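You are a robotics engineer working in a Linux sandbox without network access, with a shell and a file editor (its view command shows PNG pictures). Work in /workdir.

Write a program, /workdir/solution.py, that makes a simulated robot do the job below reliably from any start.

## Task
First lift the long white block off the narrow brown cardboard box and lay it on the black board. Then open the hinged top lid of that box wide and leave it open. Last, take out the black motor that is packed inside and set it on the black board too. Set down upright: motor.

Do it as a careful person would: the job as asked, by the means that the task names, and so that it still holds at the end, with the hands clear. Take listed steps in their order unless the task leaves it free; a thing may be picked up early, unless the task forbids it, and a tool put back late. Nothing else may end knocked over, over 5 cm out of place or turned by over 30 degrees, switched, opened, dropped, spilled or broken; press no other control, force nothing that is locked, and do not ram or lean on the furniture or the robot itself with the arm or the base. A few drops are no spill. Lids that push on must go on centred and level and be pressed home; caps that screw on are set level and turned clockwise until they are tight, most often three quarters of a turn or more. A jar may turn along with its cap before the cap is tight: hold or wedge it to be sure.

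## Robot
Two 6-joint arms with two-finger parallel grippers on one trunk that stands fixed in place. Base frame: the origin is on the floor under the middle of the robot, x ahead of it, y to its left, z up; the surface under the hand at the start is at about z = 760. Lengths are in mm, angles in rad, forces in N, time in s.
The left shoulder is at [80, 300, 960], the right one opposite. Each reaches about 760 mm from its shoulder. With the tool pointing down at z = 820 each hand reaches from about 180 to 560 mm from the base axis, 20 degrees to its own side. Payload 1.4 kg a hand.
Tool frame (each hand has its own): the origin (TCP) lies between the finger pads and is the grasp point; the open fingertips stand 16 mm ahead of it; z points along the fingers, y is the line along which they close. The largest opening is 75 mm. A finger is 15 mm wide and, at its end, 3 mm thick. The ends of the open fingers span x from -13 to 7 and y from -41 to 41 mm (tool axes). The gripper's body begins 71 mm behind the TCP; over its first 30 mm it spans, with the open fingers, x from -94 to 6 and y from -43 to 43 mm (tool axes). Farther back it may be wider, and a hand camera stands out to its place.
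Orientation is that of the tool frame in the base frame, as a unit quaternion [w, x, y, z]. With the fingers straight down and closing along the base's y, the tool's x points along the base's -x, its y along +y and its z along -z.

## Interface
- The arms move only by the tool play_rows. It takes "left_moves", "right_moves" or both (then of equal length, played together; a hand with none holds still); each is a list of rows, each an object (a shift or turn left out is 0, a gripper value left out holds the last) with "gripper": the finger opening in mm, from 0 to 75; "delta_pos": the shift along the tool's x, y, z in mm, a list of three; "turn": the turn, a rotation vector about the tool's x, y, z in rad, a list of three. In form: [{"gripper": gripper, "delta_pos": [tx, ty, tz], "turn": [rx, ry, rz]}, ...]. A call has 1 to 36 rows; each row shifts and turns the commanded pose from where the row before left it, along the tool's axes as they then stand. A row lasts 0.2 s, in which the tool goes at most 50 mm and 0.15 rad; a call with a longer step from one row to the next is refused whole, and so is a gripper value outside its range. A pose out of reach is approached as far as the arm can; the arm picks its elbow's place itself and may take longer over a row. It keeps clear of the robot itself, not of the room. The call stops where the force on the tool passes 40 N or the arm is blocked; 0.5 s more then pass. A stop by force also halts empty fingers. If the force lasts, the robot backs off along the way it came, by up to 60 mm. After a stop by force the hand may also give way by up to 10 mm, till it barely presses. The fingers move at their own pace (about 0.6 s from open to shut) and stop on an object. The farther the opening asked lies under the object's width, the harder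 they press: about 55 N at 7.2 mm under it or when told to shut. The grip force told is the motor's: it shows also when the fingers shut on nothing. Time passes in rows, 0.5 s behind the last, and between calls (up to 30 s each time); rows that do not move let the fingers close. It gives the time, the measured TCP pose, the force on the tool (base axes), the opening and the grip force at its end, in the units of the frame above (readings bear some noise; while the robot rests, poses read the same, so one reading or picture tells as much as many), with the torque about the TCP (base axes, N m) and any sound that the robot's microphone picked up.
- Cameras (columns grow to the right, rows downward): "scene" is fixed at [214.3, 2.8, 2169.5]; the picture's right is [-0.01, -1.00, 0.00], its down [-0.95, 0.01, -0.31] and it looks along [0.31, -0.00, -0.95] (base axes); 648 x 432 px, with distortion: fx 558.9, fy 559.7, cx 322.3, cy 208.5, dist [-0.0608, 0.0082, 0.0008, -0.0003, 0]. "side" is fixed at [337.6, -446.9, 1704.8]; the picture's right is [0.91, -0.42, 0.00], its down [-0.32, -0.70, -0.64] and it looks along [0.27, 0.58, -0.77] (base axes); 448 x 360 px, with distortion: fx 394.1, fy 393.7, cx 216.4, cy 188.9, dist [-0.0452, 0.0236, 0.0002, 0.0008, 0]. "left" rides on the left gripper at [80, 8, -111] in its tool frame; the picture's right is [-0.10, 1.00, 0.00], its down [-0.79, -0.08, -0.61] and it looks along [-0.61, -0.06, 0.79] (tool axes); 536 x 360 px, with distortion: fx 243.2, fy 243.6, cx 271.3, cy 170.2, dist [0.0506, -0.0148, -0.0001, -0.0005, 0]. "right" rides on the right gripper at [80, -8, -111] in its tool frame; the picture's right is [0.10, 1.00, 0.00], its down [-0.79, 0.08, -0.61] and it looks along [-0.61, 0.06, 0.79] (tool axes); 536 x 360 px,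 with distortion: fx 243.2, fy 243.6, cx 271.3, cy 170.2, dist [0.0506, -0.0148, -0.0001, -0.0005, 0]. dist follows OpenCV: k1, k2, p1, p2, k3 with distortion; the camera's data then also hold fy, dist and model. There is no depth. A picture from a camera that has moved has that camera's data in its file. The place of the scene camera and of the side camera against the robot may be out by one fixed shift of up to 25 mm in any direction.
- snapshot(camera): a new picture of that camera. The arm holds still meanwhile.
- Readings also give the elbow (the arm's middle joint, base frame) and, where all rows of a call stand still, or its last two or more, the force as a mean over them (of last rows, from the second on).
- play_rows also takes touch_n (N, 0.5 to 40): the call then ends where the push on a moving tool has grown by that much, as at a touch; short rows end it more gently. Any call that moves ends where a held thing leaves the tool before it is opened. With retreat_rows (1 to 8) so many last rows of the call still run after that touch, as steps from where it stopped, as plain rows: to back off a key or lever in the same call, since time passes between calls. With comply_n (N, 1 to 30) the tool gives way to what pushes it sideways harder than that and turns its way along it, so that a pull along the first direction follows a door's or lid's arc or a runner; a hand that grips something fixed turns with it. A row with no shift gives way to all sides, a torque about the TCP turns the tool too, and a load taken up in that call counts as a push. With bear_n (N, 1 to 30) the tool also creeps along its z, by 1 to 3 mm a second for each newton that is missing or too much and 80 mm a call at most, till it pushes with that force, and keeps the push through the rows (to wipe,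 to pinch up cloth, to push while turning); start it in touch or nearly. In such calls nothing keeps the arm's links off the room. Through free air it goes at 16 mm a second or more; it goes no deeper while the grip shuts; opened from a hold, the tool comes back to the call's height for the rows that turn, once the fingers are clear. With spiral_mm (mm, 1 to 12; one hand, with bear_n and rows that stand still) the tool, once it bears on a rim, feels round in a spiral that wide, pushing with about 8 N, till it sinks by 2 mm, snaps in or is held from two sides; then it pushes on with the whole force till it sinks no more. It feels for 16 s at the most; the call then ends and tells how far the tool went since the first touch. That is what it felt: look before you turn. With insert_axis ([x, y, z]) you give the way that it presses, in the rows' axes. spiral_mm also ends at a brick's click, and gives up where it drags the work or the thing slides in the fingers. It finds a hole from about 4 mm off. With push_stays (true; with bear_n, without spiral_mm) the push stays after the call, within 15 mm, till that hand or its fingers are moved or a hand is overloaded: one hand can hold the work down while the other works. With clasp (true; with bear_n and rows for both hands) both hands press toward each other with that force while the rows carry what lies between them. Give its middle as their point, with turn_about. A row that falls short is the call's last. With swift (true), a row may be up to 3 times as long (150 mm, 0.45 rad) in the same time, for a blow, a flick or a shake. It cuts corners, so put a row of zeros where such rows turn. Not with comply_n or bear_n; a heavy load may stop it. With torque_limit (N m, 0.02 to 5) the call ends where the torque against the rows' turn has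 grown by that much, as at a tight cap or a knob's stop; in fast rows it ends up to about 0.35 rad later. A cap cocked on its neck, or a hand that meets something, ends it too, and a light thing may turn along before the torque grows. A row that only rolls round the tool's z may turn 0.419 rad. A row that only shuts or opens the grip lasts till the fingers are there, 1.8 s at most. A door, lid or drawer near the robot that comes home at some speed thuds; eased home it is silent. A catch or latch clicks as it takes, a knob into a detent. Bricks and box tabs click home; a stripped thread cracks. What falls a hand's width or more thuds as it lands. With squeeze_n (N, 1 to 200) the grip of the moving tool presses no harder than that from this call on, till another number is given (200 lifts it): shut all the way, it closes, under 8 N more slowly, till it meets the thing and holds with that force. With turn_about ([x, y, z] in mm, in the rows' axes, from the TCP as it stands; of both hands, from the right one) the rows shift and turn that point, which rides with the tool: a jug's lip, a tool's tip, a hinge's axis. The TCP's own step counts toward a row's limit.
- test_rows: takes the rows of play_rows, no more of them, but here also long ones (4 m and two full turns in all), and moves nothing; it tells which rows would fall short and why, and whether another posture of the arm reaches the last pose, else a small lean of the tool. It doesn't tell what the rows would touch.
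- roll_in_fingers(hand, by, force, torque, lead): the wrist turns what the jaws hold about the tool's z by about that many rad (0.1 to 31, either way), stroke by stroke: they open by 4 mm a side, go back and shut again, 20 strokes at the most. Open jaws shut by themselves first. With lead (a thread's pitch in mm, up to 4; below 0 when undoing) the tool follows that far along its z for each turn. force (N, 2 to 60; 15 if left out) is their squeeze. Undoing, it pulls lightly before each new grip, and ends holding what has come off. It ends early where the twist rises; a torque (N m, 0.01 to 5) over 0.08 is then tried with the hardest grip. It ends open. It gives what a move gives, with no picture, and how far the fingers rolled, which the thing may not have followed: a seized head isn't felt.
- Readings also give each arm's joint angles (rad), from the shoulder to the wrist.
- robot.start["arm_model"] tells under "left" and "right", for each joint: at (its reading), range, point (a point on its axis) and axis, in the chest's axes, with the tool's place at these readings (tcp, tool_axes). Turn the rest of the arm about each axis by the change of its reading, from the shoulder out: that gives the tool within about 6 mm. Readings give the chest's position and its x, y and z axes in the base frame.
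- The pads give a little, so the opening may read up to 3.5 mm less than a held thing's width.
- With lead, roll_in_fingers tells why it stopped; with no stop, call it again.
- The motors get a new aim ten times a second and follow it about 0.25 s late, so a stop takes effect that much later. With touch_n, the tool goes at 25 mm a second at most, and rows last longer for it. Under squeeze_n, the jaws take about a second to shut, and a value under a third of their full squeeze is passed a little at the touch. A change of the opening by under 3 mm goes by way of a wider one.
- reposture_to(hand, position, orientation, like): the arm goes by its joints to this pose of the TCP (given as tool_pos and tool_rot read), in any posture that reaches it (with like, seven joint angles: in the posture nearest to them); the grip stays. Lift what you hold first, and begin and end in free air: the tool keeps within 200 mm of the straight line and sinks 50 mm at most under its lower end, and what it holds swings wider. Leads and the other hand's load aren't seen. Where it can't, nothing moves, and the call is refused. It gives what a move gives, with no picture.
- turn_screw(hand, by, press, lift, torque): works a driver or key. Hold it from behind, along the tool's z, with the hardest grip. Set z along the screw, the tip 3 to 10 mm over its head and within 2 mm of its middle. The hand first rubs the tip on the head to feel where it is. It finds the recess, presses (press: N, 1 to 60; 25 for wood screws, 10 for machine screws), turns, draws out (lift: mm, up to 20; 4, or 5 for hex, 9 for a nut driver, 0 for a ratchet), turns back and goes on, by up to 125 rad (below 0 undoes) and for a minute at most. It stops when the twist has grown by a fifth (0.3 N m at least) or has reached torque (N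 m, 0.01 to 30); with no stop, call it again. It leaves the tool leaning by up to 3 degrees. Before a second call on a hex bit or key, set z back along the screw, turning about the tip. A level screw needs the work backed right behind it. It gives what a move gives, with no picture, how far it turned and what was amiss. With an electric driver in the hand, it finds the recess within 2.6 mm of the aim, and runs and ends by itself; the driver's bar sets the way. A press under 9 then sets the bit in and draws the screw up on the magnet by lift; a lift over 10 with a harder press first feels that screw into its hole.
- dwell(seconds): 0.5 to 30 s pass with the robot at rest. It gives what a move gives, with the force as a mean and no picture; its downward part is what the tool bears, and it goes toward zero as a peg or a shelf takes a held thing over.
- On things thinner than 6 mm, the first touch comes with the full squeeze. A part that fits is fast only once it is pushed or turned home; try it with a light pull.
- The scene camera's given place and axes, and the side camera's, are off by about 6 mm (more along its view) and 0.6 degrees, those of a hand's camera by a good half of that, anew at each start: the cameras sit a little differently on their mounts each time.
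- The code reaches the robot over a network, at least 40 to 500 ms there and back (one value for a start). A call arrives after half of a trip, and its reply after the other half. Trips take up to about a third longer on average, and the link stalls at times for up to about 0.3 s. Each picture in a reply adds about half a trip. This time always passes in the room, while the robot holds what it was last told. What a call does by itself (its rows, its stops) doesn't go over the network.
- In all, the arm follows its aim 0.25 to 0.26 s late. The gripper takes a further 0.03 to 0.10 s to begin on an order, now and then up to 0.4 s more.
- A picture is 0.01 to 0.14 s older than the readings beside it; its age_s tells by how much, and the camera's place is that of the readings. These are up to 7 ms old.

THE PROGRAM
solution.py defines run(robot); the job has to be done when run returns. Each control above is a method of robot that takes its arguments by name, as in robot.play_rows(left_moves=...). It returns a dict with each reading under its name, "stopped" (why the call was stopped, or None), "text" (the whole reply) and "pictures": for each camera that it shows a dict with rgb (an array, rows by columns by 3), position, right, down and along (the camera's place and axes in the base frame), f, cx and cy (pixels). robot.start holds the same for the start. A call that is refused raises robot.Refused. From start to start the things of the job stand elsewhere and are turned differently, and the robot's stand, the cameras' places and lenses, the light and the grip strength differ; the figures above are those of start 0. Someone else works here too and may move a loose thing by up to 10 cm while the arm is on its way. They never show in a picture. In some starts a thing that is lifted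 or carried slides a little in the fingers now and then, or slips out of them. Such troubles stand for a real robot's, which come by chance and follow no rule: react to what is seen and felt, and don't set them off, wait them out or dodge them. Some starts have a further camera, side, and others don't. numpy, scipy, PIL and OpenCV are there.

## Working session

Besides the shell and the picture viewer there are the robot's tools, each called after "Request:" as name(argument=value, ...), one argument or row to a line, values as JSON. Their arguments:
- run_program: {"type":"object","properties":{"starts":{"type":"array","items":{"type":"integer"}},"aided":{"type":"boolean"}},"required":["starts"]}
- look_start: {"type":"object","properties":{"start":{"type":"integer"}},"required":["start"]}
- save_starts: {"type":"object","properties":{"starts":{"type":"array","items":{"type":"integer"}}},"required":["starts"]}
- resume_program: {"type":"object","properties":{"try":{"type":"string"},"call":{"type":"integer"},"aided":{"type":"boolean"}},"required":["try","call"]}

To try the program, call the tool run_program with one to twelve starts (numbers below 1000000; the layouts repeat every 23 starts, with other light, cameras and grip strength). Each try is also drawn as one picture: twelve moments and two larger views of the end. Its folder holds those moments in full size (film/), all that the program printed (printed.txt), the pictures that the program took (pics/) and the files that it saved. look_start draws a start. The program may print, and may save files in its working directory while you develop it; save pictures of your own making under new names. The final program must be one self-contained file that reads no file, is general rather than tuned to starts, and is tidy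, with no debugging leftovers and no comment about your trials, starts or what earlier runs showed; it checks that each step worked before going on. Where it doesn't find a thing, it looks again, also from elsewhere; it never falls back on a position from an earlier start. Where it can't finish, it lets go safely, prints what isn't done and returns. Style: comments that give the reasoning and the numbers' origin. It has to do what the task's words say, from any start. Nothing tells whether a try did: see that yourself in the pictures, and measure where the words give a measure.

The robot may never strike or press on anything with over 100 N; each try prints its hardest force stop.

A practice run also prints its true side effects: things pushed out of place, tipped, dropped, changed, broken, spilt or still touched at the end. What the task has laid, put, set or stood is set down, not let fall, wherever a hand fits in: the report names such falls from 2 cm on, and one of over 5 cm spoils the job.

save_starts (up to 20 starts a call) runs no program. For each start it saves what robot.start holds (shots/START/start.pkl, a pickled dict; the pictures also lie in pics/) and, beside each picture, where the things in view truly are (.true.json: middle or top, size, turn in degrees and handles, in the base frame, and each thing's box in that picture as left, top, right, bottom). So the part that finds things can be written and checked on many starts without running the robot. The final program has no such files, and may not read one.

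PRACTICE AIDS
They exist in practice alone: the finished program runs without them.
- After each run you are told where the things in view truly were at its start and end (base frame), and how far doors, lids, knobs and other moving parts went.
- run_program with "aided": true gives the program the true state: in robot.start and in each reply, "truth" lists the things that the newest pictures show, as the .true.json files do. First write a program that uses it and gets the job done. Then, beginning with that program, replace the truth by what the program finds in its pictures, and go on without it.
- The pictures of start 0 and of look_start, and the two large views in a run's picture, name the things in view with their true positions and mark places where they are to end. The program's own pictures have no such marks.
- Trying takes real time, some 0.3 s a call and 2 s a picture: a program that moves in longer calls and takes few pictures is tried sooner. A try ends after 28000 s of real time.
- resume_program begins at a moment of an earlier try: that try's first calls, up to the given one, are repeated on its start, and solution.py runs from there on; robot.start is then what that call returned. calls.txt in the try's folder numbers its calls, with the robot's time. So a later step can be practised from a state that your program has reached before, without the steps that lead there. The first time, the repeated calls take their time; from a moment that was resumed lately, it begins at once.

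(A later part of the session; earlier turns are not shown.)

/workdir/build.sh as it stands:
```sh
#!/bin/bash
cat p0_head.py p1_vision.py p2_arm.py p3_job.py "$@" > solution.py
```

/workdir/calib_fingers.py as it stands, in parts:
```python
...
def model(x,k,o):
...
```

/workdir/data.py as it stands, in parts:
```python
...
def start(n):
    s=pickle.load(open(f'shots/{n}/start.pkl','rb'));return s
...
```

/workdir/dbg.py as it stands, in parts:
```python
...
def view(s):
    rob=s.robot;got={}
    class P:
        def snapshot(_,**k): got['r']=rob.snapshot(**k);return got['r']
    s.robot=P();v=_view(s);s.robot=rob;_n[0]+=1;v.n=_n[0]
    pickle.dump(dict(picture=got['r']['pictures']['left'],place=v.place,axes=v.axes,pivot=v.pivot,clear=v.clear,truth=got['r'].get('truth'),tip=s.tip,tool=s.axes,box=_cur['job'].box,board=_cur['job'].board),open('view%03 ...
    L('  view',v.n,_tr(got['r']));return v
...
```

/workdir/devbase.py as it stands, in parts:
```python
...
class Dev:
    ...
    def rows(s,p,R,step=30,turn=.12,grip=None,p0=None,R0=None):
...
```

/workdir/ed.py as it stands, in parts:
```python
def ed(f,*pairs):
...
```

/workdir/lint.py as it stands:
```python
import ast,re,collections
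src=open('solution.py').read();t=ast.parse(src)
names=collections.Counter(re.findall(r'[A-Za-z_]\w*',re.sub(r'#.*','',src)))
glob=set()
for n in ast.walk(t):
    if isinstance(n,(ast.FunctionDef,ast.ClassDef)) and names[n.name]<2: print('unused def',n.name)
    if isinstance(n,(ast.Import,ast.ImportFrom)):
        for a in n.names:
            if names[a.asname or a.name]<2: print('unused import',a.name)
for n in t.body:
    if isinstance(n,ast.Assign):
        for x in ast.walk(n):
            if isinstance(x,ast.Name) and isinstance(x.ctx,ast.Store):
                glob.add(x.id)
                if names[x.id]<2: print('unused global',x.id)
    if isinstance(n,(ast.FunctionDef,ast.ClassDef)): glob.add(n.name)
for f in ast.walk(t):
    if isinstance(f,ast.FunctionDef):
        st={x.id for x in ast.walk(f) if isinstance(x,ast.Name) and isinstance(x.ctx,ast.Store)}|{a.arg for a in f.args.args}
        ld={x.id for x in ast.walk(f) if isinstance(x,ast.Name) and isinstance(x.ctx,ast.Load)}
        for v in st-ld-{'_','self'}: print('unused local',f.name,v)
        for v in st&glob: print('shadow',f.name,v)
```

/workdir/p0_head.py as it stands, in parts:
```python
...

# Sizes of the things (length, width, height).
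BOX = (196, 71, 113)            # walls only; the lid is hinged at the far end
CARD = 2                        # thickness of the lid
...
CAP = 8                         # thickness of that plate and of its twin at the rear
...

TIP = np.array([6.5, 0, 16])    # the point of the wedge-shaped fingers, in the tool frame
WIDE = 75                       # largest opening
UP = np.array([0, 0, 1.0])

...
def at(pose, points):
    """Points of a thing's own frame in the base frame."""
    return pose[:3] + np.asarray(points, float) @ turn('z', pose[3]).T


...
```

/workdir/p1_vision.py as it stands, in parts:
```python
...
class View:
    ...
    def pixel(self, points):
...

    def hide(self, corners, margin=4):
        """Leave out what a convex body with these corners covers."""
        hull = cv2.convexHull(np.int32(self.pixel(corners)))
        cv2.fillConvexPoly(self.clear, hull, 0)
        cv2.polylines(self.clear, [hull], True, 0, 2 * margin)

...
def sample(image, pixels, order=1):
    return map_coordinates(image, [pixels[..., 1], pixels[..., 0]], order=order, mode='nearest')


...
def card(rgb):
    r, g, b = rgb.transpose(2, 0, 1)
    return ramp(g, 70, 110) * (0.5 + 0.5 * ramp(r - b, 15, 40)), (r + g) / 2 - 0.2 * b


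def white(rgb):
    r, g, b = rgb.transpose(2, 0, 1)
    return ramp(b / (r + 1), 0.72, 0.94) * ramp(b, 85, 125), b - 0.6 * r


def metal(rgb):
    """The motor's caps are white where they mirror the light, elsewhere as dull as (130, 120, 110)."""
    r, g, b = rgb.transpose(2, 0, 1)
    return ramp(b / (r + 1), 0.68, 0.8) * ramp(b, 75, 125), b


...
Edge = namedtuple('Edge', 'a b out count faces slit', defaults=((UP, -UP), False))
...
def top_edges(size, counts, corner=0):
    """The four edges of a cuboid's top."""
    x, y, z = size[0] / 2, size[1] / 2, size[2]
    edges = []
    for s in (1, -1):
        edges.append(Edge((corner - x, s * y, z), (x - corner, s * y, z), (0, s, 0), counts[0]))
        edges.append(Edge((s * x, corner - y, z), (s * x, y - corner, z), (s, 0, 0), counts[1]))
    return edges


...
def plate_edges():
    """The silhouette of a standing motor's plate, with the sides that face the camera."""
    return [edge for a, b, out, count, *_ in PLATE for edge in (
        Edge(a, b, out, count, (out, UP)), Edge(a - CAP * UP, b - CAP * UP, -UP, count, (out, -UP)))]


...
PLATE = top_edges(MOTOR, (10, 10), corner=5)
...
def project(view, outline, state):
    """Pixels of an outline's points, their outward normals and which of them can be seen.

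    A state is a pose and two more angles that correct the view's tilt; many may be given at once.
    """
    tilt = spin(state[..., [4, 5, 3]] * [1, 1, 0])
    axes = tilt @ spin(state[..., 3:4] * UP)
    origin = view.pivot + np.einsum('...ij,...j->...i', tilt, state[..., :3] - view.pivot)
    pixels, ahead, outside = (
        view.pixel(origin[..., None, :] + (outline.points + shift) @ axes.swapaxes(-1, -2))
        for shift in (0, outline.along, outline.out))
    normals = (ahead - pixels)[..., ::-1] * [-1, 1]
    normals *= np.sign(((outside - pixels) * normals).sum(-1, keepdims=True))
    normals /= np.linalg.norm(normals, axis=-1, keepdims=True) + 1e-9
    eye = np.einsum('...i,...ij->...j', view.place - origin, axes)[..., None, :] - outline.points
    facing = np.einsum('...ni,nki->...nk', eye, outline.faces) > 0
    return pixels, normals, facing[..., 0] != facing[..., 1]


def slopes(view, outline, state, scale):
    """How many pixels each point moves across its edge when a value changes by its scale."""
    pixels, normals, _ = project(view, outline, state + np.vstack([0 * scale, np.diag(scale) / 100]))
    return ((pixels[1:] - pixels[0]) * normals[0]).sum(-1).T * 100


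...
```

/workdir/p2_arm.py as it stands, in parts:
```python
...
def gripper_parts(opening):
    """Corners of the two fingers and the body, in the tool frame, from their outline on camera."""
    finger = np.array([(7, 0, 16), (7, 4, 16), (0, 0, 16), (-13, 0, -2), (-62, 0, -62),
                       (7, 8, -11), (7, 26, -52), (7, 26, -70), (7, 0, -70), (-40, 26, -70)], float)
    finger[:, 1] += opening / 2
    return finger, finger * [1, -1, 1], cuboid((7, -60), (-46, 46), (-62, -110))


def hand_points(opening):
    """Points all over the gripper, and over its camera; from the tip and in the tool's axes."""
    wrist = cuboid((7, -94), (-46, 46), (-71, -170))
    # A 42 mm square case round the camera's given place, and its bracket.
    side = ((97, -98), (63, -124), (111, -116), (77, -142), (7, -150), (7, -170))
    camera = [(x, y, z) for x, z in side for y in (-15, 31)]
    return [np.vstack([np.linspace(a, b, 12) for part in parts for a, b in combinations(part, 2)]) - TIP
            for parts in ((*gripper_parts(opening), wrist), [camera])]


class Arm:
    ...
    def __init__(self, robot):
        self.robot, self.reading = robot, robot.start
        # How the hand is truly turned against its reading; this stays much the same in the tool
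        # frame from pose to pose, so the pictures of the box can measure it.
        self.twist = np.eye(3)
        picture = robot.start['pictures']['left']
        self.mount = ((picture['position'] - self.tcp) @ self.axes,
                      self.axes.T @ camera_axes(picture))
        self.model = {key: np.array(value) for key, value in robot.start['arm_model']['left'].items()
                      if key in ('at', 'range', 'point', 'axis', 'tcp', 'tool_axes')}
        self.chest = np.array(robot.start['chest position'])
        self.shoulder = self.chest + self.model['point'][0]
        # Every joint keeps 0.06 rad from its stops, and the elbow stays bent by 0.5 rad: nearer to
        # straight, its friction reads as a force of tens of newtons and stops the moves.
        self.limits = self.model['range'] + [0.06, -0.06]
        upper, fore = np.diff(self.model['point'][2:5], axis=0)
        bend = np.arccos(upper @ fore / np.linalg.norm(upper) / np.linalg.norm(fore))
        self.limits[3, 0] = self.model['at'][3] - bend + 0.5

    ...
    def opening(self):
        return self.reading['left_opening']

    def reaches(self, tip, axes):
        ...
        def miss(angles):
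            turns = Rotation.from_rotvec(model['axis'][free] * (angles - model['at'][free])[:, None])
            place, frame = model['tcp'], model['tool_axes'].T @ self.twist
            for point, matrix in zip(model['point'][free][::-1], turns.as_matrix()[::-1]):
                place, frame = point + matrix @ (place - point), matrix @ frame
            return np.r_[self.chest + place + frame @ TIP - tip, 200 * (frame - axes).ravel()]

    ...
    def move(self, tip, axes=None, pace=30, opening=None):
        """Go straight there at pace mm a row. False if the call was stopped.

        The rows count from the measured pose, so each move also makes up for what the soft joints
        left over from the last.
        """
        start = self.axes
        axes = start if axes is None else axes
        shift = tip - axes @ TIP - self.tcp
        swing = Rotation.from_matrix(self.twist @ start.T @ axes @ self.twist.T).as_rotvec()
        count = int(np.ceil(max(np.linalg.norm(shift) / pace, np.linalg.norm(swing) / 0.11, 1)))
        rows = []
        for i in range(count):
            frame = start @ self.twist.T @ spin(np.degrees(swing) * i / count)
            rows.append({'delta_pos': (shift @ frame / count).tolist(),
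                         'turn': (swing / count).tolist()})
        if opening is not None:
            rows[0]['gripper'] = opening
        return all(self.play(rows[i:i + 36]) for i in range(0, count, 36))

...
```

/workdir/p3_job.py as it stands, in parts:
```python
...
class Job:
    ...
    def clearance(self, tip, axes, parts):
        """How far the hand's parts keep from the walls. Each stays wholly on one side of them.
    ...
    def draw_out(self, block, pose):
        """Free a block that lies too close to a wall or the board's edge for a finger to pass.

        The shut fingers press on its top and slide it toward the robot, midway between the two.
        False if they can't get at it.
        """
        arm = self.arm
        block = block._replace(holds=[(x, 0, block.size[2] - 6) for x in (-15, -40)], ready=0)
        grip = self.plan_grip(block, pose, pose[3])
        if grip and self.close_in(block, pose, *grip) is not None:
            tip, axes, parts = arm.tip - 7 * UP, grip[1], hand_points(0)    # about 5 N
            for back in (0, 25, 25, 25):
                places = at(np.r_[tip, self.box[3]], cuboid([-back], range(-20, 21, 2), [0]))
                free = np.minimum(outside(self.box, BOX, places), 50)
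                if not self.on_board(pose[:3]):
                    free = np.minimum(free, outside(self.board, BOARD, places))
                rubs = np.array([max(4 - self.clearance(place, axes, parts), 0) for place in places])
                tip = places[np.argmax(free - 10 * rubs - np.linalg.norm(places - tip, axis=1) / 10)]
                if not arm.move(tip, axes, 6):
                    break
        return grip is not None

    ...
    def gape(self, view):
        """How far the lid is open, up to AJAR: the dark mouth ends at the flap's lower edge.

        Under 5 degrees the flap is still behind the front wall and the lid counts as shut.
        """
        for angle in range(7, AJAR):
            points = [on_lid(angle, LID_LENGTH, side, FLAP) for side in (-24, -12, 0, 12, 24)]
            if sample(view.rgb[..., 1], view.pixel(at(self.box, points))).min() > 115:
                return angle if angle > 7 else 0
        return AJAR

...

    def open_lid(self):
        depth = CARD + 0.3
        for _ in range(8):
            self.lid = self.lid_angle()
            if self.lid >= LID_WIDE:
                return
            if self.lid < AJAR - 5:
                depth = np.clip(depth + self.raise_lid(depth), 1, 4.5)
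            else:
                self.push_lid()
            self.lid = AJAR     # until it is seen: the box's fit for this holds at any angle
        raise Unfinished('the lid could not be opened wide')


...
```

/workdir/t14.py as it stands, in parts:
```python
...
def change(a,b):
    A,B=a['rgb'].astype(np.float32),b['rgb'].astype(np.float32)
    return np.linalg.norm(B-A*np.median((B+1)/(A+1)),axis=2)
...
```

```bash
cd /workdir; cat > e1.py <<'E'
from ed import ed
ed('p0_head.py',
("# Sizes of the things (length, width, height).","# Measured sizes of the things (length, width, height)."),
("""TIP = np.array([6.5, 0, 16])    # the point of the wedge-shaped fingers, in the tool frame
WIDE = 75                       # largest opening
""","""# From the gripper's data: the point of the wedge-shaped fingers in the tool frame, and their
# largest opening.
TIP = np.array([6.5, 0, 16])
WIDE = 75
"""))
ed('p1_vision.py',
('''    """The motor's caps are white where they mirror the light, elsewhere as dull as (130, 120, 110)."""
    r, g, b =''','''    """The motor's caps are white where they mirror the light, else as dull as (130, 120, 110)."""
    r, _, b ='''),
('''def white(rgb):
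    r, g, b =''','''def white(rgb):
    r, _, b ='''),
("""    return [edge for a, b, out, count, *_ in PLATE for edge in (
        Edge(a, b, out, count, (out, UP)), Edge(a - CAP * UP, b - CAP * UP, -UP, count, (out, -UP)))]
""","""    edges = []
    for a, b, out, count, *_ in PLATE:
        edges.append(Edge(a, b, out, count, (out, UP)))
        edges.append(Edge(a - CAP * UP, b - CAP * UP, -UP, count, (out, -UP)))
    return edges
"""),
("""    pixels, normals, _ = project(view, outline, state + np.vstack([0 * scale, np.diag(scale) / 100]))
""","""    states = state + np.vstack([0 * scale, np.diag(scale) / 100])
    pixels, normals, _ = project(view, outline, states)
"""),
("pixels, ahead, outside = (","pixels, ahead, beyond = ("),
("((outside - pixels) * normals)","((beyond - pixels) * normals)"),
('''    def hide(self, corners, margin=4):
        """Leave out what a convex body with these corners covers."""
        hull = cv2.convexHull(np.int32(self.pixel(corners)))''','''    def hide(self, points, margin=4):
        """Leave out what a convex body with these corners covers, and margin pixels round it."""
        hull = cv2.convexHull(np.int32(self.pixel(points)))'''))
ed('p2_arm.py',
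("""    return [np.vstack([np.linspace(a, b, 12) for part in parts for a, b in combinations(part, 2)]) - TIP
            for parts in ((*gripper_parts(opening), wrist), [camera])]
""","""    return [np.vstack([np.linspace(a, b, 12) - TIP
                       for part in parts for a, b in combinations(part, 2)])
            for parts in ((*gripper_parts(opening), wrist), [camera])]
"""),
("""        self.model = {key: np.array(value) for key, value in robot.start['arm_model']['left'].items()
                      if key in ('at', 'range', 'point', 'axis', 'tcp', 'tool_axes')}
""","""        self.model = {key: np.array(robot.start['arm_model']['left'][key])
                      for key in ('at', 'range', 'point', 'axis', 'tcp', 'tool_axes')}
"""),
("""            turns = Rotation.from_rotvec(model['axis'][free] * (angles - model['at'][free])[:, None])
""","""            change = angles - model['at'][free]
            turns = Rotation.from_rotvec(model['axis'][free] * change[:, None])
"""),
("""            return np.r_[self.chest + place + frame @ TIP - tip,""","""            # A turn counts as it would shift a point 200 mm away, about the length of the hand.
            return np.r_[self.chest + place + frame @ TIP - tip,"""),
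("""        count = int(np.ceil(max(""","""        # A row may turn by 0.15 rad at most, and a call may have 36 rows.
        count = int(np.ceil(max("""))
ed('p3_job.py',
("""                rubs = np.array([max(4 - self.clearance(place, axes, parts), 0) for place in places])
                tip = places[np.argmax(free - 10 * rubs - np.linalg.norm(places - tip, axis=1) / 10)]
""","""                gaps = np.array([self.clearance(place, axes, parts) for place in places])
                cost = 10 * np.maximum(4 - gaps, 0) + np.linalg.norm(places - tip, axis=1) / 10
                tip = places[np.argmax(free - cost)]
"""),
("""            if sample(view.rgb[..., 1], view.pixel(at(self.box, points))).min() > 115:
""","""            # 115 lies between the shade in the mouth and the darkest card.
            if sample(view.rgb[..., 1], view.pixel(at(self.box, points))).min() > 115:
"""),
("""    def open_lid(self):
        depth = CARD + 0.3
""","""    def open_lid(self):
        \"\"\"Look, and do what the lid's angle calls for, until it is seen to stand wide open.\"\"\"
        depth = CARD + 0.3      # the tips just cover the lid's edge and miss the walls
"""))
E
python3 e1.py; ./build.sh; awk 'length>100{print FILENAME": "FNR": "$0}' p0_head.py p1_vision.py p2_arm.py p3_job.py; python3 lint.py | grep -v " x$\| e$"; python3 -c "import solution"; wc -l solution.py; grep -n -i "start\b\|trial\|earlier\|debug\|open(" solution.py | cut -c1-140; ./build.sh dbg.py
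```

```text
unused def run
1437 solution.py
497:        self.robot, self.reading = robot, robot.start
501:        picture = robot.start['pictures']['left']
504:        self.model = {key: np.array(robot.start['arm_model']['left'][key])
506:        self.chest = np.array(robot.start['chest position'])
567:        start = self.axes
568:        axes = start if axes is None else axes
570:        swing = Rotation.from_matrix(self.twist @ start.T @ axes @ self.twist.T).as_rotvec()
575:            frame = start @ self.twist.T @ spin(np.degrees(swing) * i / count)
589:        start, strain = self.tip[2], 0
595:        if start > level + 0.5:
741:            if camera in self.robot.start['pictures']:
804:        step = np.array([-10, -35, 20]) @ tool_axes(self.robot.start['right_tool_rot'])
1148:        # What lies there from the start is flat and may be covered if need be; block and motor
```

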